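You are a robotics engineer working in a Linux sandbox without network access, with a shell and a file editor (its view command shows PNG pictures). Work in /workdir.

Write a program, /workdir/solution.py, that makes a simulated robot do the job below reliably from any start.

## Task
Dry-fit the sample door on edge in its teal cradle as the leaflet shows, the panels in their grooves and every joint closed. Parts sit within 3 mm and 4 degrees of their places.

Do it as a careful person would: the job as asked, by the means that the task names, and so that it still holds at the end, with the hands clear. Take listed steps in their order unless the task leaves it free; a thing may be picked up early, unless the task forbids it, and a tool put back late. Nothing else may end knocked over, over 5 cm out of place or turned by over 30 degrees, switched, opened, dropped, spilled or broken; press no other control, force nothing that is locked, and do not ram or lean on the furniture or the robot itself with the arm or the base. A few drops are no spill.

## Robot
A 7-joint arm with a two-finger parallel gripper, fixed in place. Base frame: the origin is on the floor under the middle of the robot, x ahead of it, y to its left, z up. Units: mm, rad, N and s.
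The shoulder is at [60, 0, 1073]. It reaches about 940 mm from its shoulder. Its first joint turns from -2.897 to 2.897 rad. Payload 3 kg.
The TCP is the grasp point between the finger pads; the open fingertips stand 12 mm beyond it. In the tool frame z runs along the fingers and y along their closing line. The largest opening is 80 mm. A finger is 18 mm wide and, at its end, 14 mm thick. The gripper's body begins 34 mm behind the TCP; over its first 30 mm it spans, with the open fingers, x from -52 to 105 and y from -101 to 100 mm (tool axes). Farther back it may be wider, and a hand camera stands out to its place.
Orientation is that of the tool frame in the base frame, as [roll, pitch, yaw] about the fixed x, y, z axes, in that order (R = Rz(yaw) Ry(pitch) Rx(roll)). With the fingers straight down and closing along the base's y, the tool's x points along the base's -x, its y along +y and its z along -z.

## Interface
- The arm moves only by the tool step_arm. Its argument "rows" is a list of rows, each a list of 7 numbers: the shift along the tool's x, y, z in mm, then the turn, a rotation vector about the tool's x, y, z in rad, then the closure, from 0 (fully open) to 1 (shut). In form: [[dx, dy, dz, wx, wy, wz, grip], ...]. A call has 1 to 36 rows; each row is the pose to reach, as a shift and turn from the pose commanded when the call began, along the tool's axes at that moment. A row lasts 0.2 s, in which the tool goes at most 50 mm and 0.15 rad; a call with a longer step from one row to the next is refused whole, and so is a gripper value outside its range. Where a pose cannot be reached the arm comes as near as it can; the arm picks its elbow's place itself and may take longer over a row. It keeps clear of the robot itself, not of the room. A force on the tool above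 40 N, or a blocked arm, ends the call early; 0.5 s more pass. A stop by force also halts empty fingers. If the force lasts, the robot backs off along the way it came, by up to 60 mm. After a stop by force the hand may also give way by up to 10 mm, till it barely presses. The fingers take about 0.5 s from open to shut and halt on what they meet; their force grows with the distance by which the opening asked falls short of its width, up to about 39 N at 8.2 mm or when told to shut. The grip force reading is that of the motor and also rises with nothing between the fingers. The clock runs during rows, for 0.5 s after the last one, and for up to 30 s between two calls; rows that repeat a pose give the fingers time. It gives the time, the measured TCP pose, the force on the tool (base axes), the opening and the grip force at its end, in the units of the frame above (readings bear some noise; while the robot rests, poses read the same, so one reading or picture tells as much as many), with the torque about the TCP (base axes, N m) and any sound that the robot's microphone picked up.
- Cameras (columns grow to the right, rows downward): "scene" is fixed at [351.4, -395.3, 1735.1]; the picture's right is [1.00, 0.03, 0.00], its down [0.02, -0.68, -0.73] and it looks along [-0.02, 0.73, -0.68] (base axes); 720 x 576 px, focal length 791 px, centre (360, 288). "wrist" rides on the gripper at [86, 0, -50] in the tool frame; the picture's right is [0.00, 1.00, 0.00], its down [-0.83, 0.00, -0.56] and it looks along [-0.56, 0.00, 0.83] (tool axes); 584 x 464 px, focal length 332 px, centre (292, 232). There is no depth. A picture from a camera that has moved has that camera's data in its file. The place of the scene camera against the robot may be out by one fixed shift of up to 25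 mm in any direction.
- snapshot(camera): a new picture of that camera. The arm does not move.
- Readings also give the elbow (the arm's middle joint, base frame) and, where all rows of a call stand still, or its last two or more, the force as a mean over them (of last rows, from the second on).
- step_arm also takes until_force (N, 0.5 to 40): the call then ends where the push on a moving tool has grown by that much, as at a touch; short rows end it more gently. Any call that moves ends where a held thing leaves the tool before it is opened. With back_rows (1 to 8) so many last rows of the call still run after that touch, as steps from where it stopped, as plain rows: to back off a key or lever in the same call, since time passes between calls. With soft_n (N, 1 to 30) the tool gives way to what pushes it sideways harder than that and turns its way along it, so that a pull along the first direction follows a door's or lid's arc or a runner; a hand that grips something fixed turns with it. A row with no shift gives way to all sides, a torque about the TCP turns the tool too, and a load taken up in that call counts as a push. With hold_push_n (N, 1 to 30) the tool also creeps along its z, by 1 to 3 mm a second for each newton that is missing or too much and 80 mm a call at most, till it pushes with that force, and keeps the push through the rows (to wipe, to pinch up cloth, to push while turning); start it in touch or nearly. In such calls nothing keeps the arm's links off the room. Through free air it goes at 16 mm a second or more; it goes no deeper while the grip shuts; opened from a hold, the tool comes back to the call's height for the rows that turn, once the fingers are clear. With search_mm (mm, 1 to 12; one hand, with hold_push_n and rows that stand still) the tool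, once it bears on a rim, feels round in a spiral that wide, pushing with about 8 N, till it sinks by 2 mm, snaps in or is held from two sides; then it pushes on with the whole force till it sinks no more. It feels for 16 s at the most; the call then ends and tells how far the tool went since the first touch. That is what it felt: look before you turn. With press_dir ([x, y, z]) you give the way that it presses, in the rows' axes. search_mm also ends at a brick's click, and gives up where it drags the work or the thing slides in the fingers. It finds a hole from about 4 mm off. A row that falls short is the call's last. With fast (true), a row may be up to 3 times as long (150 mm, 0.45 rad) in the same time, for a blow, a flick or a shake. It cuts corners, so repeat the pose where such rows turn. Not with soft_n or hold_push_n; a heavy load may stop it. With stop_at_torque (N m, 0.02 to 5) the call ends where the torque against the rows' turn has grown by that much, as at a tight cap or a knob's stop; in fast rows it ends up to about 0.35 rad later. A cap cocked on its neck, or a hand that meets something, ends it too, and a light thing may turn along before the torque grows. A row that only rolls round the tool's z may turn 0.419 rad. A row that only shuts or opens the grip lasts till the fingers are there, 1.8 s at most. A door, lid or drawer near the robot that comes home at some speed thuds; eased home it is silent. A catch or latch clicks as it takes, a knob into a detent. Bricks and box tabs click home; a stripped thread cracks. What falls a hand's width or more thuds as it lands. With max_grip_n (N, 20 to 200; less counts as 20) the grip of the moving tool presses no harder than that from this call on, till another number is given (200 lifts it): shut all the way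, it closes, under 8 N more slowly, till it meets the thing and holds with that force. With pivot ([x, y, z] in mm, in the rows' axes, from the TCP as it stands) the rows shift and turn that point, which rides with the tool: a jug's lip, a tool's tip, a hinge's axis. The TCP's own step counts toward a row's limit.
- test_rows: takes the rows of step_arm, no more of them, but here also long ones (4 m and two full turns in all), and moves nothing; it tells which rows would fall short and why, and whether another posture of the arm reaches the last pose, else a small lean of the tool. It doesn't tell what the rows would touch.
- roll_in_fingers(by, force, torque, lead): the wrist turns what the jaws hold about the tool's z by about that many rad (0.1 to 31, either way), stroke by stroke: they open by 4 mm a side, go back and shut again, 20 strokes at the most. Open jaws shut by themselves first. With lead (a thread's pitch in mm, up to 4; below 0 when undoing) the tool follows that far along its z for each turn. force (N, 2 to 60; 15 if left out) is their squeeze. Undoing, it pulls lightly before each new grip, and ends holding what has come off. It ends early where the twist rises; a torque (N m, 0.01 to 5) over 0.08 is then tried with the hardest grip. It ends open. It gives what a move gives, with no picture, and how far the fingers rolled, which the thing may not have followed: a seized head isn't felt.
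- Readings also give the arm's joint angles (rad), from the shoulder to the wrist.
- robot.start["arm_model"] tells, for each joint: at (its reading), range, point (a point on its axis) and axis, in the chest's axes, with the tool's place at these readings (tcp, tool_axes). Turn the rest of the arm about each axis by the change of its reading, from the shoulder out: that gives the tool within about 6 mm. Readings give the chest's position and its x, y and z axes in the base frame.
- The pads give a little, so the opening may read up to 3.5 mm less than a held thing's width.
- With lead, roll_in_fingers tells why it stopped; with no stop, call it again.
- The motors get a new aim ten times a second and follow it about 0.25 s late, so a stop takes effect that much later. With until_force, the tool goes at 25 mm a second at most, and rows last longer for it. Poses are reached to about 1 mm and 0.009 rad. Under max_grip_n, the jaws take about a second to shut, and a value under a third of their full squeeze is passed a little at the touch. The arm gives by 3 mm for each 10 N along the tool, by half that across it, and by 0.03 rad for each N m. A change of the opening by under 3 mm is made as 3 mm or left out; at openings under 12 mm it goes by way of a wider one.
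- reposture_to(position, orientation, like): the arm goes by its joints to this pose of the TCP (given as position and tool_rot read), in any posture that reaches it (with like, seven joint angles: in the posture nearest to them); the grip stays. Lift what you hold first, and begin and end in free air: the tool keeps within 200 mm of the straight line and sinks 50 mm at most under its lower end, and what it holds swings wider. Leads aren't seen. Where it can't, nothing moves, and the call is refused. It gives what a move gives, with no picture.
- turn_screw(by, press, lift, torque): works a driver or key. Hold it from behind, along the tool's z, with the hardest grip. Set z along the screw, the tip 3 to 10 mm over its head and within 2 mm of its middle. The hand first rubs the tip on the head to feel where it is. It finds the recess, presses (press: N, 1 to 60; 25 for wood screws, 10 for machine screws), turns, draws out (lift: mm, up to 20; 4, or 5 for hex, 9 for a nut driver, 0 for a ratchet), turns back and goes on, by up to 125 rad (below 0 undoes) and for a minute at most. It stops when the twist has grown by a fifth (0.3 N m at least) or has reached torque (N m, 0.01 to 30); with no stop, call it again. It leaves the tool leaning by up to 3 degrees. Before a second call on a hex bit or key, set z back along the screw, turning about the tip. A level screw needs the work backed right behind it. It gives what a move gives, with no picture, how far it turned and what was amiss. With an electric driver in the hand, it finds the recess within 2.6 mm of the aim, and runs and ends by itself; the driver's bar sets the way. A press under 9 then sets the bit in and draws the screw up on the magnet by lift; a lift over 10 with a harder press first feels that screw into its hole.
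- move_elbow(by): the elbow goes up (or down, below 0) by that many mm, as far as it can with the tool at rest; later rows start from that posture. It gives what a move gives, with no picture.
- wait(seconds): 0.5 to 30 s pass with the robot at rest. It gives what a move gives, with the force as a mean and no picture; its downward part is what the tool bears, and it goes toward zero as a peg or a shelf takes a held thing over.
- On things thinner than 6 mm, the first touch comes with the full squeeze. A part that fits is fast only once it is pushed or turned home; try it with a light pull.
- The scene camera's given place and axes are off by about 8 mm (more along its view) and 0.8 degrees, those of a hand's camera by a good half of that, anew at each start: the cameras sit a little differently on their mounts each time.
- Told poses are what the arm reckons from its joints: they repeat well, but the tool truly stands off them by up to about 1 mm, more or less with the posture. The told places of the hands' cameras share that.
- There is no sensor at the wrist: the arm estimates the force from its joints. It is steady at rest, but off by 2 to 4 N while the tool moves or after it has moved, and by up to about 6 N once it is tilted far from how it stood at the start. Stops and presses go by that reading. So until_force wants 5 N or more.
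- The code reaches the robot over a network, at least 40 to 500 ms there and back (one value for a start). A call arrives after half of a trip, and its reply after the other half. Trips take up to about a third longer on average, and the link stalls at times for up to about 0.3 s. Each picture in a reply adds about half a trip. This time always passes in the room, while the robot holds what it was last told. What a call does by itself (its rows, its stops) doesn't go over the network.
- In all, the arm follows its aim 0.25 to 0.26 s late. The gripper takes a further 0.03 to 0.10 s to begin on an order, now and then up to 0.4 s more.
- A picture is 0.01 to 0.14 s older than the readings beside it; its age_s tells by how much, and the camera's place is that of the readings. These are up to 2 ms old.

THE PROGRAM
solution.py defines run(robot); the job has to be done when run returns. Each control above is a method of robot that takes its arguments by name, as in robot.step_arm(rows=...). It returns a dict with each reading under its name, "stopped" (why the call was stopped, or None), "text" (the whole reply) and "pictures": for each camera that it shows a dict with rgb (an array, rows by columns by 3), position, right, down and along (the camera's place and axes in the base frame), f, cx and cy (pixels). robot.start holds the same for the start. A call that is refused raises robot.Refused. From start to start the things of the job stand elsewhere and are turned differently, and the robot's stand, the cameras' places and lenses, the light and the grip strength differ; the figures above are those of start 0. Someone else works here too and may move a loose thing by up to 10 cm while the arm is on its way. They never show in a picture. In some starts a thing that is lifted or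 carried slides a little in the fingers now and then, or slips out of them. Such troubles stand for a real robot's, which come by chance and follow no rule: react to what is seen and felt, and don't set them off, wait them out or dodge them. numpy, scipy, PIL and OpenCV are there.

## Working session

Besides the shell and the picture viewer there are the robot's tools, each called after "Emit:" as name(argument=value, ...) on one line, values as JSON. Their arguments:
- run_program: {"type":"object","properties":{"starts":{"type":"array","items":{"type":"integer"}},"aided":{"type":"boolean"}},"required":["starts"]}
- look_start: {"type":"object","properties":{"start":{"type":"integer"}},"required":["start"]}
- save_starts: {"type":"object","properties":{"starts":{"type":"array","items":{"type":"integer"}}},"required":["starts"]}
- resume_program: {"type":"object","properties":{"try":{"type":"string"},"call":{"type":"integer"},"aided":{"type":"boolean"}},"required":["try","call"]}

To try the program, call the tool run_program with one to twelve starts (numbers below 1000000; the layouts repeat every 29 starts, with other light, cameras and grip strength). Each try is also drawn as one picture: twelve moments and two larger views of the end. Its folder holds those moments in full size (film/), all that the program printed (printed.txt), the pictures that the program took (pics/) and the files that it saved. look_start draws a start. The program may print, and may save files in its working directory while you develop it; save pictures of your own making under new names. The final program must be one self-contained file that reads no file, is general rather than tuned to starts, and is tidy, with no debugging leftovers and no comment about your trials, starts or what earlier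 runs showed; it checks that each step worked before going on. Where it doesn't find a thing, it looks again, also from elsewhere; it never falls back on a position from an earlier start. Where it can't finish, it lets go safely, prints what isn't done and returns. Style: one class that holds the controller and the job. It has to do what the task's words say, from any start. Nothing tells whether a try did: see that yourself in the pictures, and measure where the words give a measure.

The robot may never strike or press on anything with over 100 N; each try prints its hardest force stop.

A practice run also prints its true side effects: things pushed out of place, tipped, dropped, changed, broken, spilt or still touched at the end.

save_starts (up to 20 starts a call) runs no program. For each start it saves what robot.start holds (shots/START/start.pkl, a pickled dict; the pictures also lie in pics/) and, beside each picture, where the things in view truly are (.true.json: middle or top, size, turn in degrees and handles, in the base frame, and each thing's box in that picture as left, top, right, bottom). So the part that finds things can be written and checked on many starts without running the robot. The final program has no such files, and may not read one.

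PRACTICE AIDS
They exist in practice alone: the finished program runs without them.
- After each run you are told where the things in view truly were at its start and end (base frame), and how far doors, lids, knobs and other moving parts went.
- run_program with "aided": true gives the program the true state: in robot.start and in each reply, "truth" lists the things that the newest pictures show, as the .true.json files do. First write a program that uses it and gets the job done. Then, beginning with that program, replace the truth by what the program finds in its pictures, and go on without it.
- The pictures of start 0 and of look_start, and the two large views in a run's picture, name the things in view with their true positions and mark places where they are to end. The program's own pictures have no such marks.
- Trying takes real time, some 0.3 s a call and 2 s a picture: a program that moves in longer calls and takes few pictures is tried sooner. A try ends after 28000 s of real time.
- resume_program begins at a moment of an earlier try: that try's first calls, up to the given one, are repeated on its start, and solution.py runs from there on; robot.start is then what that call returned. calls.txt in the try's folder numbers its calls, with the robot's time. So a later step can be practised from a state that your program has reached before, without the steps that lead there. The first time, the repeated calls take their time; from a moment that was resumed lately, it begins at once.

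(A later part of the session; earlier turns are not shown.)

```bash
cd /workdir/dev && cat p4_find.py p5_grasp.py tail.py
```

```text
# ---------------------------------------------------------------- finding parts

def tints(view):
    """Per pixel how much it looks like wood and like a pale tenon, judged against the grey board."""
    if view.tints is None:
        shades = np.log(view.image + 4)
        spots = np.array(list(product(range(-430, 431, 10), range(-150, 151, 10), [0])))
        spots = spots[in_frame(view, project(view, spots))]
        spots = spots[~hidden(view, spots, [KIT])]
        if len(spots) > 20:
            colours = sample(shades, project(view, spots)[None])[0]
            warmth = colours[:, 0] - colours[:, 2]
            shades = shades - np.median(colours[warmth <= np.percentile(warmth, 40)], 0)
        red, green, blue = shades.transpose(2, 0, 1)
        wood = np.clip((red - blue - 0.12) / 0.15, 0, 1) * np.clip((red - green - 0.03) / 0.08, 0, 1)
        view.tints = np.dstack([wood, 2 * green - red - blue]).astype(np.float32)
    return view.tints


def plan_maps(views, height, xs, ys):
    """Edge direction (two layers) and woodiness at one height, averaged over the views."""
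    total, count = np.zeros((len(ys), len(xs), 3), np.float32), np.full((len(ys), len(xs), 1), 0.3, np.float32)
    for view in views:
        clear = np.ones(view.image.shape[:2], np.float32)
        for corners in view.fingers.corners:
            outline = project(view, apply(true_tool(view), corners)).astype(np.int32)
            cv2.fillConvexPoly(clear, cv2.convexHull(outline), 0)
        layers = np.dstack([np.log(view.image + 30), tints(view)[..., 0], cv2.erode(clear, np.ones((15, 15)))])
        seen, valid = plan_view(view, layers, shift(z=height), xs, ys)
        colour = seen[..., :3] - 0.5 * seen[..., :3].mean(2, keepdims=True)
        gx, gy = (cv2.Sobel(colour, -1, *order) / 4 for order in ((1, 0), (0, 1)))
        energy = (gx * gx + gy * gy).sum(2) + 0.04 ** 2
        weight = (valid * seen[..., 4])[..., None]
        total += weight * np.dstack([(gy * gy - gx * gx).sum(2) / energy, -2 * (gx * gy).sum(2) / energy, seen[..., 3]])
        count += weight
    return cv2.GaussianBlur(total / count, (0, 0), 0.8)


def find_rectangles(views, length, width, height, most):
    """Poses (x along the length) of the best wooden rectangles of that size that face up at that height."""
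    pixel = 2.0
    xs, ys = np.arange(-600, 541, pixel), np.arange(-280, 301, pixel)
    maps = plan_maps(views, height, xs, ys)
    best, angles = np.full(maps.shape[:2], -1.0), np.zeros(maps.shape[:2])
    side = int(np.hypot(length, width) / pixel / 2) + 3
    u, v = np.meshgrid(*[np.arange(-side, side + 1) * pixel] * 2)
    for angle in np.radians(np.arange(0, 180, 450 / length)):
        along, across = np.abs(u * np.cos(angle) + v * np.sin(angle)), np.abs(v * np.cos(angle) - u * np.sin(angle))
        sides = np.maximum(0, 2 - np.abs(across - width / 2)) * (along < length / 2)
        ends = np.maximum(0, 2 - np.abs(along - length / 2)) * (across < width / 2)
        inside = (along < length / 2 - 3) & (across < width / 2 - 3)
        edges = maps[..., 0] * np.cos(2 * angle) + maps[..., 1] * np.sin(2 * angle)
        score = (cv2.filter2D(edges, -1, 0.7 * sides / sides.sum() - 0.3 * ends / ends.sum())
                 + cv2.filter2D(maps[..., 2], -1, inside / inside.sum()) - 1)
        angles[score > best] = np.degrees(angle)
        best = np.maximum(best, score)
    peaks = np.argwhere((best == cv2.dilate(best, np.ones((9, 9)))) & (best > 0.03))
    peaks = peaks[np.argsort(-best[tuple(peaks.T)])[:most]]
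    return [shift(xs[column], ys[row], height) @ turn(z=angles[row, column]) for row, column in peaks]


def best_fit(views, kind, guesses, others, sigma, reaches=(6, 4, 3, 2, 1.5)):
    """The best supported of the fits from several first guesses, as a body with its `support`."""
    things = [body(kind, guess, sigma) for guess in guesses]
    for thing in things:
        fit(views, [thing], others, reaches)
        share, thing.count = edge_support(views, thing, others)
        thing.support = share * min(1.0, thing.count / (25 * len(views)))
    return max(things, key=lambda thing: thing.support)


def likeliest(views, kind, guesses, others, slack, most):
    """The few guesses that the pictures support best as they are."""
    shares = [edge_support(views, body(kind, guess), others, slack)[0] for guess in guesses]
    return [guesses[i] for i in np.argsort(shares)[::-1][:most]]


def fit_in_hand(view, part, width, others):
    """Fits a held part, which may have slid and turned between the pads."""
    tool, far = true_tool(view), (14, 10, 7, 5, 3, 2, 1.5)
    if width > 40:
        sigma, reaches, slides = [0.7, 3, 3, 4, 0.7, 0.7], far, product(range(-20, 21, 5), repeat=2)
    else:
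        sigma, reaches = [0.4, 0.7, 0.4, 0.5, 1, 0.5], far[3:]
        slides = product([0] if "stile" in part.kind else (-5, 0, 5), range(-3, 28, 3))
    stayed = best_fit([view], part.kind, [part.pose], others, sigma, reaches)
    slips = [tool @ shift(x, 0, z) @ turn(y=pitch) @ inv(tool) @ part.pose
             for (x, z), pitch in product(slides, (0, -4, 4, -9, 9, -15, 15))]
    slid = best_fit([view], part.kind, likeliest([view], part.kind, slips, [], 4, 10), others, np.multiply(sigma, 2), far)
    if width < 40 and "stile" not in part.kind:
        starts = [tool @ shift(x, 0, z) @ turn(y=pitch) @ inv(tool) @ part.pose
                  for x, pitch, z in product((-3, 0, 3), (0, -4, 4, -9, 9), np.arange(-3, 28, 0.75))]
        slid = max(slid, best_fit([view], part.kind, likeliest([view], part.kind, starts, [], 1.5, 12), others, [1.5, .7, 1.5, .5, 2, .5], reaches), key=lambda t: t.support)
    return slid if slid.support > stayed.support + 0.1 else stayed


def shade(view, thing, others, xs, ys, zs):
    """Mean log colour over a grid of points on a body, or None where most of them can't be seen."""
    points = apply(thing.pose, list(product(xs, ys, zs)))
    pixels = project(view, points)
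    seen = in_frame(view, pixels) & ~hidden(view, points, [thing] + others)
    return np.log(sample(view.image, pixels[seen][None])[0] + 10).mean(0) if seen.mean() > 0.5 else None


def woodiness(view, panel):
    """How much of a panel's face shows as wood."""
    points = apply(panel.pose, list(product(range(-30, 31, 10), [0], range(-40, 41, 10))))
    return sample(tints(view)[..., 0], project(view, points)[None]).mean()


def groove_signs(views, rail, others):
    """For both sides of a rail, how much its tenons' corners differ from their middles: they are cut away at a groove."""
    signs = {-1: [], 1: []}
    for view, side, end in product(views, (-1, 1), (-1, 1)):
        eye = apply(inv(rail.pose), view.camera[:3, 3])
        if abs(eye[1]) > 0.5 * np.linalg.norm(eye):
            corner, middle = (shade(view, rail, others, side * np.array(xs), [2.9 * np.sign(eye[1])],
                                    end * np.array([58, 59.5, 61])) for xs in ((16, 18, 20), (3, 6, 9)))
            if corner is not None and middle is not None:
                signs[side].append(np.linalg.norm(corner - middle - 0.7 * (corner - middle).mean()))
    return [np.median(signs[side]) if signs[side] else 0.1 for side in (-1, 1)]


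def name_rails(views, rails, known):
    """Tells the mid rail from the end rails and turns each end rail's frame towards its groove."""
    signs = [groove_signs(views, rail, known + [r for r in rails if r is not rail]) for rail in rails]
    both = [min(pair) for pair in signs]
    mid_known = any(b.kind == "mid rail" for b in known)
    ends_known = sum(b.kind == "end rail" for b in known)
    for rail, (left, right), sign in zip(rails, signs, both):
        is_mid = not mid_known and sign == max(both) and (sign > 0.12 or len(rails) + ends_known == 3)
        rail.kind = "mid rail" if is_mid else "end rail"
        if left > right:
            rail.pose = rail.pose @ turn(z=180)


def name_stile(views, stile, others):
    """A stile on edge is the bottom one if its groove shows as a dark line on top."""
    stile.kind = "top stile"
    pairs = [[shade(view, stile, others, range(-140, 141, 20), ys, [22.6]) for ys in ((-7, 7), (-1, 1))] for view in views]
    steps = [np.abs(lips - groove).mean() for lips, groove in pairs if lips is not None and groove is not None]
    if steps and np.mean(steps) > 0.1:
        stile.kind = "bottom stile"


def find_leaflet(views, others):
    guesses = [shift(x, y, -11) @ turn(z=yaw) @ turn(x=-30) for x in range(-48, 49, 16) for y in (164, 182) for yaw in (-2, 3)]
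    return best_fit(views, "leaflet", guesses, others, [10, 8, 3, 0.2, 2, 3])


def find_parts(views, known):
    """The loose parts that the views show, besides the known bodies."""
    found = []

    def collect(kind, wanted, candidates, sigma):
        wanted -= sum(kind.split()[-1] in b.kind for b in known + found)
        for guesses in candidates() if wanted > 0 else []:
            thing = best_fit(views, kind, guesses, known + found, sigma)
            if wanted > 0 and thing.support > 0.45 and gap_between([thing], [KIT]) > -6 \
                    and gap_between([thing], known + found) > -12:
                found.append(thing)
                wanted -= 1

    def stiles_on_edge():
        return [[top @ shift(0, dy, dz - 22.5) for dy in (0, -6, 6) for dz in (0, -12)]
                for top in find_rectangles(views, 320, 19, 45, 4) + find_rectangles(views, 320, 19, 33, 3)]

    def rails_lying():
        poses = [(0, 0, 0), (12, 0, 0), (-6, 0, 0), (0, 10, 0), (0, -10, 0), (-2, 0, 15), (-2, 0, -15)]
        return [[top @ shift(z=dz - 9.5) @ turn(z=90) @ turn(x=90) @ turn(x=pitch, z=roll) for dz, pitch, roll in poses]
                for top in find_rectangles(views, 110, 45, 19, 8)]

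    def in_slots(slots, height):
        return lambda: [[shift(x + dx, y, height) for dx in (0, -8, 8)] for x, y in slots]

    collect("panel", 2, in_slots(PANEL_STANDS, 64.5), [6, 1, 1, 2, 1, 1])
    collect("top stile", 2, stiles_on_edge, [8, 6, 6, 4, 2, 2])
    for stile in [thing for thing in found if "stile" in thing.kind]:
        name_stile(views, stile, known + [thing for thing in found if thing is not stile])
    collect("rail", 3, rails_lying, [8, 8, 8, 6, 6, 8])
    collect("rail", 3, in_slots(RAIL_HOLDERS, HOLDER_HEIGHT + 55), [6, 1, 1, 2, 2, 2])
    name_rails(views, [thing for thing in found if thing.kind == "rail"], known + [t for t in found if t.kind != "rail"])
    return found

# ---------------------------------------------------------------- grasps

HAND = hand_boxes()
TOP = {"bottom stile": 22.5, "top stile": 22.5, "end rail": 55.0, "mid rail": 55.0, "panel": 64.5}
HALF_TURNS = [np.eye(4), turn(x=180), turn(y=180), turn(z=180)]


def option(cost, pose, settled, width, opening, flip=None):
    """A way to hold a part: the tool's pose in the part's frame as it comes, and once the pads have squared the part."""
    return SimpleNamespace(cost=cost, pose=pose, settled=settled, width=width, opening=opening, flip=flip)


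def top_grasps(part):
    """Grasps from above across the thickness of a part that stands on edge."""
    width = 6.0 if part.kind == "panel" else 19.0
    choices = ((0, -30, 30), (9, 6), (0, -3, 3, -5.5, 5.5, -8, 8)) if "stile" in part.kind else ((0,), (14,), (0,))
    options = []
    for x, depth, roll, heading, tilt in product(*choices, (0, 180), (0, -12, 12, -24, 24)):
        poses = (shift(x, 0, TOP[part.kind] - depth) @ turn(z=heading) @ turn(x=r) @ turn(y=tilt) @ turn(x=180)
                 for r in (roll, 0))
        options.append(option(abs(x) / 15 + abs(roll) / 4 + abs(tilt) / 8 + (depth < 8), *poses, width, width + 22))
    return options


def flat_grasps(part, places, leans, rolls):
    """Grasps across the width of a lying rail; `lean` is the fingers' angle to its length, 90 being square."""
    options = []
    for flip in (flip for flip in HALF_TURNS if (part.pose @ flip)[2, 1] < 0):
        for (i, place), (j, lean), roll, lift in product(enumerate(places), enumerate(leans), rolls, (4, 6.5, 9)):
            poses = [flip @ shift(0, -lift, place) @ turn(z=r) @ turn(x=lean) @ turn(z=-90) @ turn(x=180) for r in (roll, 0)]
            options += [option(0.5 * i + 0.5 * j + abs(roll) / 4 + k + (lift - 4) / 3, *poses, 45.0, opening, flip)
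                        for k, opening in enumerate((72, 60, 53)) if opening > 50 + abs(roll) / 3]
    return options


def moving_grasps(part):
    """All grasps by which a stile or a lying rail can be moved elsewhere."""
    if "stile" in part.kind:
        return top_grasps(part)
    return flat_grasps(part, (0, 15, -15, 30, -30, 40, -40, 48, -48), (90, 75, 105, 60, 120, 50), (0, -6, 6, -12, 12))


def easy_grasps(rail):
    """A few grasps of a lying rail that leave the fingers plenty of room."""
    return [grasp for grasp in flat_grasps(rail, (0, 35, -35), (90, 60, 120), (0,)) if grasp.opening > 70]


def fingertip_presses(part):
    """Ways to put both fingertips on the upper face of a lying part; wide apart they steer it best."""
    half = 3.0 if part.kind == "panel" else 9.5
    spreads = [(56, 0, 0)] + [(22, place, 0) for place in (-25, 25)] + list(product([12], (0, -30, 30), (-45, 45, 90)))
    options = []
    for flip in (flip for flip in HALF_TURNS if (part.pose @ flip)[2, 1] < 0):
        for (opening, place, yaw), lean in product(spreads, (0, 20, -20, 35, -35, 48, -48)):
            pose = (flip @ shift(0, -half, place) @ turn(y=yaw) @ turn(z=lean) @ turn(x=-90)
                    @ shift(-9 * np.sign(lean), 0, -11.5))
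            options.append(option(abs(lean) / 30 - opening / 15 + abs(place) / 30, pose, pose, 0.0, opening))
    return sorted(options, key=lambda press: press.cost)


def hand_is_clear(poses, opening, obstacles, margin=1.0):
    """For each tool pose, whether fingers and hand keep clear of the obstacles."""
    poses = np.reshape(poses, (-1, 4, 4))
    near = np.linalg.norm(obstacles[0][:, :3, 3] - poses[:, :3, 3].mean(0), axis=1) - np.linalg.norm(obstacles[1], axis=1)
    near = near < 250 + np.linalg.norm(np.ptp(poses[:, :3, 3], axis=0))
    obstacles = obstacles[0][near], obstacles[1][near]
    if not near.any():
        return np.ones(len(poses), bool)
    return (clearance(poses, finger_boxes(opening), obstacles) > margin) & (clearance(poses, HAND, obstacles) > margin + 3)


# ---- development only
import pickle, time, traceback
_T0 = time.time(); _N = [0]
def _fmt(a):
    if isinstance(a, SimpleNamespace): return a.kind[:3] + _fmt(a.pose[:3, 3].round()) + (f"{a.support:.2f}" if hasattr(a, "support") else "")
    if isinstance(a, np.ndarray) and a.shape == (6,): a = a * [1, 1, 1, 57.3, 57.3, 57.3]
    if isinstance(a, (list, tuple, np.ndarray)): return "[" + " ".join(_fmt(x) for x in a) + "]"
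    if isinstance(a, (float, np.floating)): return f"{a:.2f}".rstrip("0").rstrip(".") if abs(a) < 1 else f"{a:.1f}".rstrip("0").rstrip(".")
    return str(a)
_LOG = []
def log(*a):
    _LOG.append(f"{_N[0]} " + " ".join(_fmt(x) for x in a))
    if globals().get("VERBOSE"): print(_LOG[-1], flush=True)
class _Rec:
    def __init__(s, robot):
        s.robot, s.Refused, s.start, s.calls = robot, robot.Refused, robot.start, []
    def __getattr__(s, name):
        def call(**k):
            _N[0] += 1
            try: r = getattr(s.robot, name)(**k)
            except s.Refused as e:
                s.calls.append((name, k, str(e))); log("REFUSED", name, str(e)[:200]); raise
            c = dict(r)
            if c.get("pictures"): c["pictures"] = {n: dict(p, rgb=cv2.imencode(".png", p["rgb"])[1]) for n, p in c["pictures"].items()}
            s.calls.append((name, k, c)); return r
        return call
_run = run
_ch = DoorFitter.check_hold
def _check_hold(self):
    if DEV_SCENE: self.robot.snapshot(camera="scene")
    return _ch(self)
DoorFitter.check_hold = _check_hold
DEV_SCENE = True
def run(robot):
    rec = _Rec(robot)
    try: _run(rec)
    except Exception: log(traceback.format_exc())
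    finally:
        pickle.dump(dict(start=rec.start, calls=rec.calls, source=_SRC), open("rec.pkl", "wb"))
        open("log.txt", "w").write("\n".join(_LOG) + "\n")
        print("calls", _N[0], "real", round(time.time() - _T0), "|", _LOG[-1][-150:])
```

```bash
cd /workdir/dev && sed -n 1,330p p6_job.py
```

```text
# ---------------------------------------------------------------- the job

TABLE = body("table", np.eye(4))
STILE_TOP = CRADLE_FLOOR + 45
MIDDLE = STILE_TOP + 55
HOVER = 70.0
SURVEY = [([0, -30, 0], 430, -90, 0), ([-300, -30, 0], 420, -90, 5), ([-300, -60, 0], 400, 150, 30),
          ([-60, -60, 0], 400, 150, 30), ([230, -50, 30], 420, 180, 15)]
CAUGHT = [(9, 0), (4.5, 1.7), (4.5, -1.7), (9, 3.2), (9, -3.2)]
STILE_SPOTS = [(216, 95), (-230, 105), (200, -135), (-200, -135), (0, -135), (260, -135), (-260, -135)]
RAIL_SPOTS = [0, 90, -90, 180, 45, -45, 135, -150, 250, -210, 320, -280]
FRONT = ([0, 0, 115], 300, -90, -25)
LEAFLET = [SimpleNamespace(name=name, kind=kind, pose=pose) for name, kind, pose in (
    ("bottom stile", "bottom stile", shift(z=STILE_TOP - 22.5)),
    ("left end rail", "end rail", shift(-137.5, 0, MIDDLE)),
    ("left panel", "panel", shift(-68.75, 0, MIDDLE - 0.5)),
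    ("mid rail", "mid rail", shift(z=MIDDLE)),
    ("right end rail", "end rail", shift(137.5, 0, MIDDLE) @ turn(z=180)),
    ("right panel", "panel", shift(68.75, 0, MIDDLE - 0.5)),
    ("top stile", "top stile", shift(z=MIDDLE + 77.5)))]

FINISHED = [body(step.kind, shift(y=y) @ step.pose) for step in LEAFLET[:-1] for y in (-1, 1)]


def camera_pose(target, distance, heading, tilt):
    """The tool's pose from which the hand camera looks at the target."""
    return (shift(*target) @ turn(z=heading) @ turn(y=-tilt) @ turn(x=180)
            @ shift(0.561 * distance - 86, 0, 50 - 0.828 * distance))


def same_poses(kind, pose):
    """The poses in which an upright part looks the same as in this one."""
    return [pose] if kind == "end rail" else [pose, pose @ turn(z=180)]


def upright(part):
    return part.pose[2, 2] > 0.9


def in_door(part):
    return upright(part) and abs(part.pose[1, 3]) < 8 and abs(part.pose[0, 3]) < 150


def in_place(part, step):
    offsets = [apart(part.pose, pose) for pose in same_poses(step.kind, step.pose)]
    return part.kind == step.kind and any(distance < 2.2 and angle < 2.5 for distance, angle in offsets)


def lift_to_clear(kind, pose, others):
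    """How far a part has to be above this pose to be free of everything."""
    lifts = np.arange(0, 200, 2.0)
    gaps = clearance([shift(z=z) @ pose for z in lifts], boxes_of([body(kind, np.eye(4))]), boxes_of(others))
    return lifts[gaps < 3].max(initial=0) + 3


def stays_up(start, end):
    """Whether a part that is dragged like this stays on the board, or on the table if it lies there."""
    on_board = [(np.abs(pose[:2, 3]) < limit).all() for pose, limit in ((start, [440, 160]), (end, [425, 145]))]
    return on_board[1] or not on_board[0] and end[1, 3] > -180


class Mishap(Exception):
    """Something did not go as planned; the scene has to be looked over before going on."""


class DoorFitter:
    """Moves the arm, keeps track of the parts and works through the leaflet."""

    def __init__(self, robot):
        self.robot = robot
        self.arm = arm_model(robot.start)
        self.reading = robot.start
        self.frame = np.eye(4)      # the kit frame in the base frame
        self.aim = self.tool        # the tool pose last commanded, in the base frame
        self.mount = np.eye(4)      # the hand camera's mounting error
        self.bias = np.eye(4)       # where the tool truly is, seen from its told pose
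        self.closure = 0.0
        self.fixtures = [KIT, TABLE]
        self.parts = []
        self.held = None
        self.hold = None
        self.origin = None          # where the held part was taken from
        self.gripped = None         # the held part's pose in the tool frame when the fingers shut
        self.in_hand = None         # the same as last measured

    # ------------------------------------------------------------ state

    @property
    def tool(self):
        """The tool's pose as the arm tells it."""
        pose = shift(*self.reading["position"])
        pose[:3, :3] = Rotation.from_euler("xyz", self.reading["tool_rot"]).as_matrix()
        return inv(self.frame) @ pose

    @property
    def joints(self):
        return np.array(self.reading["joint angles"])

    @property
    def gap(self):
        return self.reading["finger_gap"]

    def around(self, part=None):
        """All known bodies but this one."""
        return [b for b in self.fixtures + self.parts if b is not part]

    def steps_left(self):
        return [step for step in LEAFLET if not any(in_place(part, step) for part in self.parts)]

    def take_note(self, reply):
        self.reading = reply
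        if self.held:
            self.held.pose = self.tool @ self.bias @ self.in_hand
            if self.gap < self.hold.width - 4:
                kind, self.held = self.held.kind, None
                raise Mishap(f"the {kind} slipped out of the fingers")

    # ------------------------------------------------------------ moving

    def glide(self, goal, pace=25.0, touch=None):
        """Moves the tool straight to the goal, `pace` mm a row; tells whether something stopped it."""
        while True:
            start = self.aim
            twist = to_twist(inv(start) @ self.frame @ goal)
            count = int(max(np.linalg.norm(twist[:3]) / pace, np.linalg.norm(twist[3:]) / 0.08)) + 1
            shares = np.arange(1, min(count, 36) + 1) / count
            rows = [[*(twist * share).tolist(), self.closure] for share in shares]
            self.reading = self.robot.step_arm(rows=rows, **({"until_force": touch} if touch else {}))
            stopped, reached = bool(self.reading["stopped"]), self.frame @ self.tool
            gone = (inv(start) @ reached)[:3, 3] @ twist[:3] / max(twist[:3] @ twist[:3], 1.0)
            self.aim = start @ from_twist(twist * (np.clip(gone, 0, 1) if stopped else shares[-1]))
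            if apart(self.aim, reached)[0] > (2 if stopped else 6):
                self.aim, stopped = reached, True
            self.take_note(self.reading)
            if stopped or count <= 36:
                return stopped

    def move(self, goal, pace=25.0, touch=None):
        """Glides through what should be free air."""
        if self.glide(goal, pace, touch):
            raise Mishap(f"the arm was stopped: {self.reading['stopped']}")

    def rise(self, height, pace=10.0):
        self.move(shift(z=height) @ inv(self.frame) @ self.aim, pace)

    def set_fingers(self, opening):
        closure = float(np.clip(1 - opening / 80, 0, 1))
        if closure != self.closure:
            self.closure = closure
            self.take_note(self.robot.step_arm(rows=[[0, 0, 0, 0, 0, 0, closure]] * 2))

    def follow(self, poses, joints):
        """Joint angles for poses close to the posture `joints`, or None if one is out of reach."""
        solved, arrived = solve_joints(self.arm, self.frame @ np.array(poses), np.tile(joints, (len(poses), 1)), 24, 0.15)
        return solved if arrived.all() and joint_room(self.arm, solved).min() > LEAST_ROOM else None

    def has_room(self, tools, margin):
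        """For each tool pose, whether the hand keeps this margin and what it holds twice that."""
        obstacles = boxes_of(self.around(self.held))
        room = hand_is_clear(tools, self.gap, obstacles, margin)
        if self.held:
            room &= clearance(tools @ self.in_hand, boxes_of([body(self.held.kind, np.eye(4))]), obstacles) > 2 * margin
        return room

    def headroom(self, pose):
        """How far the tool has to be above this pose to swing freely."""
        heights = np.arange(0, 241, 20.0)
        return heights[self.has_room(np.array([shift(z=z) @ pose for z in heights]), 15).argmax()]

    def swings_clear(self, start, end):
        tools, points, _ = forward(self.arm, np.linspace(start, end, 10 + int(20 * np.abs(end - start).max())))
        return (link_clearance(apply(inv(self.frame), points), boxes_of(self.around(self.held))).min() > 12
                and self.has_room(inv(self.frame) @ tools, 12).all())

    def find_way(self, start, end):
        """The shortest clear way between two postures, by way of postures drawn towards a point high over the board."""
        shoulder = apply(inv(self.frame), self.arm.points[0])
        hub = apply(self.frame, shoulder + [*-450 * shoulder[:2] / np.linalg.norm(shoulder[:2]), 150])
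        stops = np.repeat(np.linspace(start, end, 5), 5, axis=0)
        poses = forward(self.arm, stops)[0]
        poses[:, :3, 3] += np.tile([0.12, 0.25, 0.45, 0.7, 1.0], 5)[:, None] * (hub - poses[:, :3, 3]) * [0.3, 0.3, 1]
        stops = np.clip(solve_joints(self.arm, poses, stops, 16, 0.1)[0], self.arm.low + LEAST_ROOM, self.arm.high - LEAST_ROOM)
        stops = np.vstack([start, end, stops])
        lengths = 1 + np.linalg.norm(stops[:, None] - stops, axis=2)
        while True:
            onward, way = dijkstra(lengths, indices=1, return_predecessors=True)[1], [0]
            if onward[0] < 0:
                raise Mishap("no clear way was found")
            while way[-1] != 1:
                way.append(onward[way[-1]])
            blocked = next(((a, b) for a, b in zip(way, way[1:]) if not self.swings_clear(stops[a], stops[b])), None)
            if blocked is None:
                return stops[way[1:]]
            lengths[blocked] = lengths[blocked[::-1]] = 0

    def swing(self, joints, splits=3):
        """Goes to a posture by the joints, in parts if the whole is refused."""
        pose = forward(self.arm, joints[None])[0][0]
        try:
            self.reading = self.robot.reposture_to(
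                position=pose[:3, 3].tolist(), like=joints.tolist(),
                orientation=Rotation.from_matrix(pose[:3, :3]).as_euler("xyz").tolist())
        except self.robot.Refused as refusal:
            if not splits:
                raise Mishap(f"the arm can't get there: {refusal}") from refusal
            self.swing((self.joints + joints) / 2, splits - 1)
            self.swing(joints, splits - 1)
        astray = self.reading["stopped"] or apart(pose, self.frame @ self.tool)[0] > 3
        self.aim = self.frame @ self.tool if astray else pose
        self.take_note(self.reading)
        if astray:
            raise Mishap(f"the arm was stopped: {self.reading['stopped']}")

    def travel(self, goal, joints):
        """Goes to a pose with the given posture: straight up out of tight places, across, and straight down."""
        up, down = self.headroom(self.tool), self.headroom(goal)
        if up:
            self.rise(up, 25)
        end = solve_joints(self.arm, self.frame @ shift(z=down) @ goal, joints[None], 24, 0.15 * bool(down))[0][0]
        self.bias = np.eye(4)
        for stop in self.find_way(self.joints, end):
            for between in np.linspace(self.joints, stop, 2 + int(np.abs(stop - self.joints)[:6].max() / 1.7))[1:]:
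                self.swing(between)
        if apart(inv(self.frame) @ self.aim, goal)[0] > 0.5:
            self.move(goal)

    def posture_above(self, pose, rise, obstacles, near):
        """Joint angles `rise` above a tool pose, if the arm can come straight down from there to the pose."""
        for joints in postures(self.arm, self.frame @ pose, near)[:4]:
            path = self.follow([shift(z=z) @ pose for z in (0, rise / 2, rise)], joints)
            if path is not None and link_clearance(apply(inv(self.frame), forward(self.arm, path)[1]), obstacles).min() > 3:
                return path[-1]
        return None

    # ------------------------------------------------------------ looking

    def look(self):
        """A picture from the hand, lined up with the kit and with the bottom stile once that is fitted."""
        view = make_view(self.robot.snapshot(camera="wrist")["pictures"]["wrist"], self.frame, self.tool, self.gap, self.mount)
        fit([view], [body("kit", np.eye(4), FIXED)], self.fixtures[2:] + self.parts, [5, 3, 2, 1.5], settle=True)
        self.bias = inv(view.tool) @ true_tool(view)
        return view

    def go_to_look(self, target, distance, heading, tilt):
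        obstacles = boxes_of(self.around(self.held))
        for turned, tilted in product((0, 25, -25, 50, -50), (0, 12, -12)):
            pose = camera_pose(target, distance, heading + turned, tilt + tilted)
            joints = self.posture_above(pose, 0, obstacles, self.joints)
            if joints is not None and hand_is_clear(pose, 80, obstacles, 15)[0]:
                self.travel(pose, joints)
                return True
        return False

    def find_kit(self):
        """Sets the kit frame and the hand camera's mounting from the first round of pictures."""
        shoulder = self.arm.points[0]
        scene = make_view(self.robot.start["pictures"]["scene"], np.eye(4))
        score, rough = find_cradle(scene, shoulder, shoulder[2] - 341)
        kit = body("kit", rough, [20, 20, 15, 1, 1, 3])
        fit([scene], [kit], [], [12, 9, 7, 5, 3, 2, 1.5])
        scene.camera = inv(kit.pose) @ scene.camera
        self.fixtures.append(find_leaflet([scene], [KIT]))
        self.frame = rough
        shots = []
        for spot in SURVEY:
            if self.go_to_look(*spot):
                shots.append((self.robot.snapshot(camera="wrist")["pictures"]["wrist"], self.frame @ self.tool))
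        mount = mount_from_pads([make_view(picture, np.eye(4), tool) for picture, tool in shots])
        views = [make_view(picture, np.eye(4), tool, 80, mount) for picture, tool in shots]
        kit = body("kit", find_cradle(views[0], shoulder, shoulder[2] - 341)[1], [20, 20, 10, 0.01, 0.01, 3])
        fit(views[:1], [kit], [], [10, 7, 5, 3])
        fit(views, [kit], [], [12, 9, 6])
        fit(views, [kit], [], [6, 5, 4, 3, 2, 1.5, 1.5], settle=True, mounting=True)
        self.frame, self.mount = kit.pose, views[0].mount
        for view in views:
            view.told, view.tool, view.camera = (inv(self.frame) @ p for p in (view.told, view.tool, view.camera))
        self.parts = find_parts(views, [KIT])
        log("kit", score, edge_support(views, KIT, self.parts), to_twist(self.mount), self.parts)

    def survey(self):
        """Looks the whole board over and finds the parts anew."""
        self.inspect()
        views = [self.look() for spot in SURVEY if self.go_to_look(*spot)]
        fitted = [part for part in self.parts if in_door(part)]
        self.parts = fitted + find_parts(views, [KIT] + fitted)
        log("survey", self.parts)

    def refit(self, part, views, sigma, reaches=(8, 5, 3, 2, 1.5)):
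        """Fits a part anew from where it is believed to be; tells whether the pictures confirm it."""
        others = [b for b in self.around(part) if b is not TABLE]
        found = best_fit(views, part.kind, [part.pose], others, sigma, reaches)
        log("refit", part.kind, found.support, to_twist(inv(part.pose) @ found.pose), found.pose[:3, 3])
        if found.support > 0.4:
            part.pose = found.pose
        return found.support > 0.4

    def check_hold(self):
        """Measures how the part sits in the fingers."""
        view = self.look()
        self.held.pose = true_tool(view) @ self.gripped
        if self.hold.width > 40:
            self.refit(self.held, [view], [0.7, 3, 3, 4, 0.7, 0.7], (14, 10, 7, 5, 3, 2, 1.5))
        else:
            self.refit(self.held, [view], [0.4, 0.7, 0.4, 0.5, 1, 0.5], (6, 4, 3, 2, 1.5))
        self.in_hand = inv(true_tool(view)) @ self.held.pose

    def inspect(self):
        """Measures the door's parts from the front and forgets those that are not where they were left."""
        self.set_fingers(80)
        self.go_to_look(*FRONT)
        view = self.look()
        fitted = [part for part in self.parts if in_door(part)]
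        for part in fitted:
            height = next(step.pose[2, 3] for step in LEAFLET if step.kind == part.kind)
            part.pose = shift(part.pose[0, 3], 0, height) @ turn(z=180 * (part.pose[0, 0] < 0))
        for part in fitted:
            others = [b for b in self.around(part) if b is not TABLE]
            seated = best_fit([view], part.kind, [part.pose @ shift(x) for x in (0, -5, 5)], others,
                              [2, 0.5, 0.2, 0.2, 0.1, 0.3], (4, 3, 2, 1.5))
            caught = best_fit([view], part.kind, [part.pose @ shift(z=z) @ turn(y=tilt) for z, tilt in CAUGHT], others,
                              [2, 0.5, 3, 1, 1.5, 0.5], (4, 3, 2, 1.5))
            found = caught if caught.support > seated.support + 0.15 else seated
            if seated.count < 20:
                found, seated.support = seated, woodiness(view, part)
            log("inspect", part.kind, seated.support, caught.support, seated.pose[:3, 3], caught.pose[2, 3])
            part.pose = found.pose
            if found.support < 0.35:
                self.parts = [other for other in self.parts if other is not part]
        return all(any(part is other for other in self.parts) for part in fitted)
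```

```bash
cd /workdir/dev && sed -n 331,606p p6_job.py
```

```text
    # ------------------------------------------------------------ picking and placing

    def plan(self, part, grasps, targets=None, extra=()):
        """The cheapest grasp that works where the part is and at one of `targets(grasp)`, or None."""
        obstacles = boxes_of(self.around(part) + list(extra))
        reachable = {}

        def posture(pose, opening):
            way = [shift(z=z) @ pose for z in (12, 35, HOVER)]
            if not (hand_is_clear(pose, opening, obstacles)[0] and hand_is_clear(way, opening, obstacles).all()):
                return None
            key = (*np.round(pose[:3, :3].ravel() * 20), *np.round(pose[:3, 3] / 10))
            if key not in reachable:
                reachable[key] = self.posture_above(pose, HOVER, obstacles, self.joints)
            return reachable[key]

        for grasp in sorted(grasps, key=lambda g: g.cost):
            above = posture(part.pose @ grasp.pose, grasp.opening)
            for target in [] if above is None else targets(grasp) if targets else [None]:
                if target is None or posture(target @ grasp.settled, grasp.width + 14) is not None:
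                    return SimpleNamespace(part=part, grasp=grasp, above=above, target=target)
        return None

    def hover(self, plan):
        """Goes over a part, measures it from close by and sets the fingers."""
        part, grasp = plan.part, plan.grasp
        self.set_fingers(80)
        self.travel(shift(z=HOVER) @ part.pose @ grasp.pose, plan.above)
        sigma = [2, 2, 0.4, 1, 0.4, 2] if upright(part) else [3, 1.5, 3, 2, 3, 2]
        if not self.refit(part, [self.look()], sigma, (8, 6, 4, 3, 2, 1.5)):
            raise Mishap(f"the {part.kind} is no longer where it was")
        self.set_fingers(grasp.opening)

    def pick(self, plan):
        part, grasp = plan.part, plan.grasp
        log("pick", part.kind, grasp.cost, grasp.opening, part.pose[:3, 3], to_twist(grasp.pose))
        self.hover(plan)
        goal = part.pose @ grasp.pose @ inv(self.bias)
        self.move(shift(z=35) @ goal)
        self.move(goal, 4, 10)
        self.set_fingers(0)
        log("gap", self.gap, self.reading["grip_force"], self.reading["force"])
        if not -3.5 < self.gap - grasp.width < 2:
            raise Mishap(f"the fingers missed the {part.kind}")
        offset = to_twist(inv(self.tool @ self.bias) @ part.pose @ grasp.pose) * [1, 0, 1, 0, 1, 0]
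        self.held, self.hold, self.origin = part, grasp, part.pose
        self.gripped = self.in_hand = from_twist(offset) @ inv(grasp.settled)

    def tool_for(self, pose):
        """The told tool pose that brings the held part to this pose."""
        return pose @ inv(self.in_hand) @ inv(self.bias)

    def carry(self, pose):
        """Lifts the held part out and brings it over a pose; gives the height from which it enters there."""
        others = self.around(self.held)
        self.rise(lift_to_clear(self.held.kind, self.held.pose, others) + 30, 8)
        entry = lift_to_clear(self.held.kind, pose, others)
        goal = shift(z=entry + 35) @ pose @ inv(self.in_hand)
        joints = self.posture_above(pose @ inv(self.in_hand), entry + 35, boxes_of(others), self.joints)
        if joints is None:
            raise Mishap("the place is out of reach")
        self.travel(goal, joints)
        self.check_hold()
        return entry

    def lower(self, pose):
        """Lowers the held part towards a pose till it bears on something; gives the height that is left."""
        drop = self.held.pose[2, 3] - pose[2, 3]
        self.glide(self.tool_for(shift(z=-7) @ pose), 2 if drop < 30 else 3.5, 10)
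        log("lower", self.held.pose[:3, 3] - pose[:3, 3], self.reading["force"], bool(self.reading["stopped"]))
        return self.held.pose[2, 3] - pose[2, 3]

    def seat(self, pose, entry):
        """Puts the held part down into its slot from `entry` mm above, trying a little aside if it catches."""
        for aside in ((0, 0), (0, 1.2), (0, -1.2), (2, 0), (-2, 0), (0, 2.4), (0, -2.4)):
            self.move(self.tool_for(shift(z=entry + 3) @ pose), 8)
            self.check_hold()
            self.move(self.tool_for(shift(*aside, entry) @ pose), 4)
            if self.lower(shift(*aside) @ pose) < 4:
                return
            self.rise(entry + pose[2, 3] - self.held.pose[2, 3], 5)
        raise Mishap(f"the {self.held.kind} would not go in")

    def slide(self, pose):
        """Slides the held part along the groove that it stands in, trying a little aside if it catches."""
        start = self.held.pose[0, 3] - pose[0, 3]
        lift = self.held.pose[2, 3] - pose[2, 3] + 1.5
        for aside in (0, 1.2, -1.2, 2.2, -2.2):
            self.move(self.tool_for(shift(start, aside, lift) @ pose), 3)
            self.glide(self.tool_for(shift(0, aside, lift) @ pose), 2.5, 8)
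            short = self.held.pose[0, 3] - pose[0, 3]
            log("slide", self.held.pose[:3, 3] - pose[:3, 3], self.reading["force"], bool(self.reading["stopped"]))
            if abs(short) < 3:
                self.move(self.tool_for(shift(z=lift - 1.5) @ pose), 2)
                return
            start = short + 4 * np.sign(short)
        raise Mishap(f"the {self.held.kind} would not slide home")

    def release(self):
        part, self.held = self.held, None
        self.set_fingers(self.hold.width + 14)
        self.rise(45)
        if part.pose[2, 2] < -0.9 and "stile" not in part.kind:
            part.pose = part.pose @ turn(x=180)

    def set_down(self, pose):
        self.move(self.tool_for(shift(z=self.carry(pose) + 5) @ pose), 8)
        self.lower(pose)
        self.release()

    # ------------------------------------------------------------ lying rails

    def plan_stand_up(self, step, rail):
        """Plans to stand a lying rail in the groove: at its place if the fingers have room there, else beside it."""
        grasps = flat_grasps(rail, (40, 30, 48, 20), (45, 50, 40, 55), (0,))
        for grasp in grasps:
            grasp.cost += 3 * (step.kind == "end rail" and grasp.flip[0, 0] * step.pose[0, 0] < 0)
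        x = step.pose[0, 3] + (55 if step.kind == "mid rail" else 0)
        return self.plan(rail, grasps, lambda grasp: [shift(x, 0, MIDDLE) @ inv(grasp.flip)])

    def handy(self, part, pose):
        """Whether a part that is put down like this can be taken easily when its turn comes."""
        start, part.pose = part.pose, pose
        if gap_between([part], [other for other in self.parts if other is not part]) < 25:
            plan = None
        elif "stile" in part.kind:
            plan = self.plan(part, top_grasps(part), extra=FINISHED)
        else:
            plan = self.plan_stand_up([step for step in self.steps_left() if step.kind == part.kind][-1], part)
        part.pose = start
        return plan is not None and plan.grasp.cost < 5

    def move_aside(self, part):
        """Moves a stile or a lying rail to a free spot; tells whether a way was found."""
        if "stile" in part.kind:
            spots = [shift(x, y, 22.5) @ turn(z=180 * (part.pose[0, 0] < 0)) for x, y in STILE_SPOTS]
        else:
            spots = [shift(x, -118, 9.5) @ turn(z=yaw) @ turn(x=90 * np.sign(part.pose[2, 1]))
                     for x, yaw in product(RAIL_SPOTS, (0, 180, 35, 215, -35, 145))]
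        handy = cache(lambda i: self.handy(part, spots[i]))
        plan = self.plan(part, moving_grasps(part), lambda grasp: (spot for i, spot in enumerate(spots) if handy(i)))
        if plan:
            self.pick(plan)
            self.set_down(plan.target)
        return bool(plan)

    def plan_drag(self, part, good):
        """Plans to drag a lying part under the fingertips to a place nearby where `good()` holds."""
        start, obstacles = part.pose, boxes_of(self.around(part))
        own = boxes_of([body(part.kind, np.eye(4))])
        least = min(clearance(shift(z=3) @ start, own, obstacles)[0], 2.5) - 0.5
        presses = list(islice(filter(None, (self.plan(part, [press]) for press in fingertip_presses(part))), 8))
        moves = sorted(product((25, 50, 90), range(0, 360, 45), (0, 30, -30, 60, -60)), key=lambda m: m[0] + abs(m[2]))
        for distance, heading, yaw in moves if presses and not good() else []:
            step = turn(z=heading)[:3, 0] * distance
            way = np.array([shift(*start[:3, 3] + share * step) @ turn(z=share * yaw) @ shift(*-start[:3, 3]) @ start
                            for share in np.linspace(0, 1, 8)])
            if not stays_up(start, way[-1]) or clearance(shift(z=3) @ way, own, obstacles).min() < least:
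                continue
            plan = next((plan for plan in presses if hand_is_clear(way @ plan.grasp.pose, plan.grasp.opening, obstacles).all()
                         and self.follow(way @ plan.grasp.pose, plan.above) is not None), None)
            part.pose = way[-1]
            worthwhile = plan and good()
            part.pose = start
            if worthwhile:
                plan.target = way[-1]
                return plan
        return None

    def drag(self, plan):
        part, press = plan.part, plan.grasp.pose
        log("drag", part.kind, part.pose[:3, 3], plan.target[:3, 3], apart(part.pose, plan.target), plan.grasp.opening, plan.grasp.cost)
        self.hover(plan)
        self.move(shift(z=12) @ part.pose @ press)
        if not self.glide(shift(z=-8) @ part.pose @ press, 2, 7):
            raise Mishap(f"the fingers missed the {part.kind}")
        depth = (self.tool - part.pose @ press)[2, 3] - 4.5
        self.move(shift(z=depth) @ part.pose @ press, 2)
        self.glide(shift(z=depth) @ plan.target @ press, 4)
        log("dragged", depth, self.reading["force"], self.reading["stopped"])
        part.pose = plan.target
        self.rise(45)

    def fetch(self, parts):
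        """Makes one of these parts easier to grip, by moving it or what is in its way; tells whether that could be done."""
        neighbours = [p for p in self.parts if p.kind != "panel" and not in_door(p)
                      and all(p is not part for part in parts) and gap_between([p], parts) < 60]
        free = [part for part in parts + neighbours if not self.covered(part)]
        if any(self.move_aside(part) for part in free):
            return True
        for rail in (part for part in free if "rail" in part.kind):
            plan = self.plan_drag(rail, lambda: self.plan(rail, easy_grasps(rail)))
            if plan:
                self.drag(plan)
                return True
        return False

    def shut_in(self, part):
        """Whether the door would be in the arm's way to this part later on."""
        return not (in_door(part) or part.kind == "panel" or self.plan(part, moving_grasps(part), extra=FINISHED))

    def covered(self, part):
        others = [p for p in self.parts if p is not part and p.pose[2, 3] > part.pose[2, 3] + 3]
        return bool(others) and gap_between([body(part.kind, shift(z=12) @ part.pose)], others) < -3

    def raise_rail(self, step, rails):
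        """Stands one of these rails up, or else works towards that."""
        plans = [plan for plan in (self.plan_stand_up(step, rail) for rail in rails if not self.covered(rail)) if plan]
        if plans:
            plan = min(plans, key=lambda plan: plan.grasp.cost)
            self.pick(plan)
            self.seat(plan.target, self.carry(plan.target))
            self.release()
        elif not self.fetch(rails):
            raise Mishap(f"no {step.kind} can be gripped")

    # ------------------------------------------------------------ the steps

    def put_in(self, step, part):
        """Brings an upright part to its place: along the groove where it can, else from above."""
        others = self.around(part)
        targets = sorted(same_poses(step.kind, step.pose), key=lambda pose: apart(pose, part.pose)[1])
        sliding = in_door(part) and apart(part.pose, targets[0])[1] < 10 and abs(part.pose[2, 3] - step.pose[2, 3]) < 3
        plan = self.plan(part, top_grasps(part), lambda grasp: targets[:1] if sliding else targets)
        if plan is None:
            raise Mishap(f"the {part.kind} can't be gripped")
        self.pick(plan)
        if not sliding:
            aside = next((x for x in (0, 15, -15) if lift_to_clear(part.kind, shift(x) @ plan.target, others) < 100), 0)
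            self.seat(shift(aside) @ plan.target, self.carry(shift(aside) @ plan.target))
        if sliding or aside:
            self.slide(plan.target)
        self.release()

    def advance(self, step):
        """Makes one move towards having this step done."""
        if step is LEAFLET[1] and any(self.shut_in(part) and self.fetch([part]) for part in self.parts):
            return
        parts = [p for p in self.parts if p.kind == step.kind and not any(in_place(p, s) for s in LEAFLET)]
        standing = [part for part in parts if upright(part)]
        if standing:
            self.put_in(step, min(standing, key=lambda part: apart(part.pose, step.pose)[0]))
        elif parts and "rail" in step.kind:
            self.raise_rail(step, parts)
        else:
            raise Mishap(f"no {step.kind} is to be seen")
        if not self.inspect():
            raise Mishap("a part of the door is not where it was put")

    def work(self):
        self.find_kit()
        mishaps = 0
        for _ in range(24):
            if not self.steps_left():
                break
            step = self.steps_left()[0]
            log("STEP", step.name)
            try:
                self.advance(step)
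            except Mishap as mishap:
                log("MISHAP", mishap)
                mishaps += 1
                if mishaps > 3:
                    raise
                if self.held:
                    self.set_down(self.origin)
                else:
                    self.set_fingers(min(self.gap + 14, 80))
                    self.rise(60)
                self.survey()
        log("END", [s.name for s in self.steps_left()])


def run(robot):
    DoorFitter(robot).work()
```

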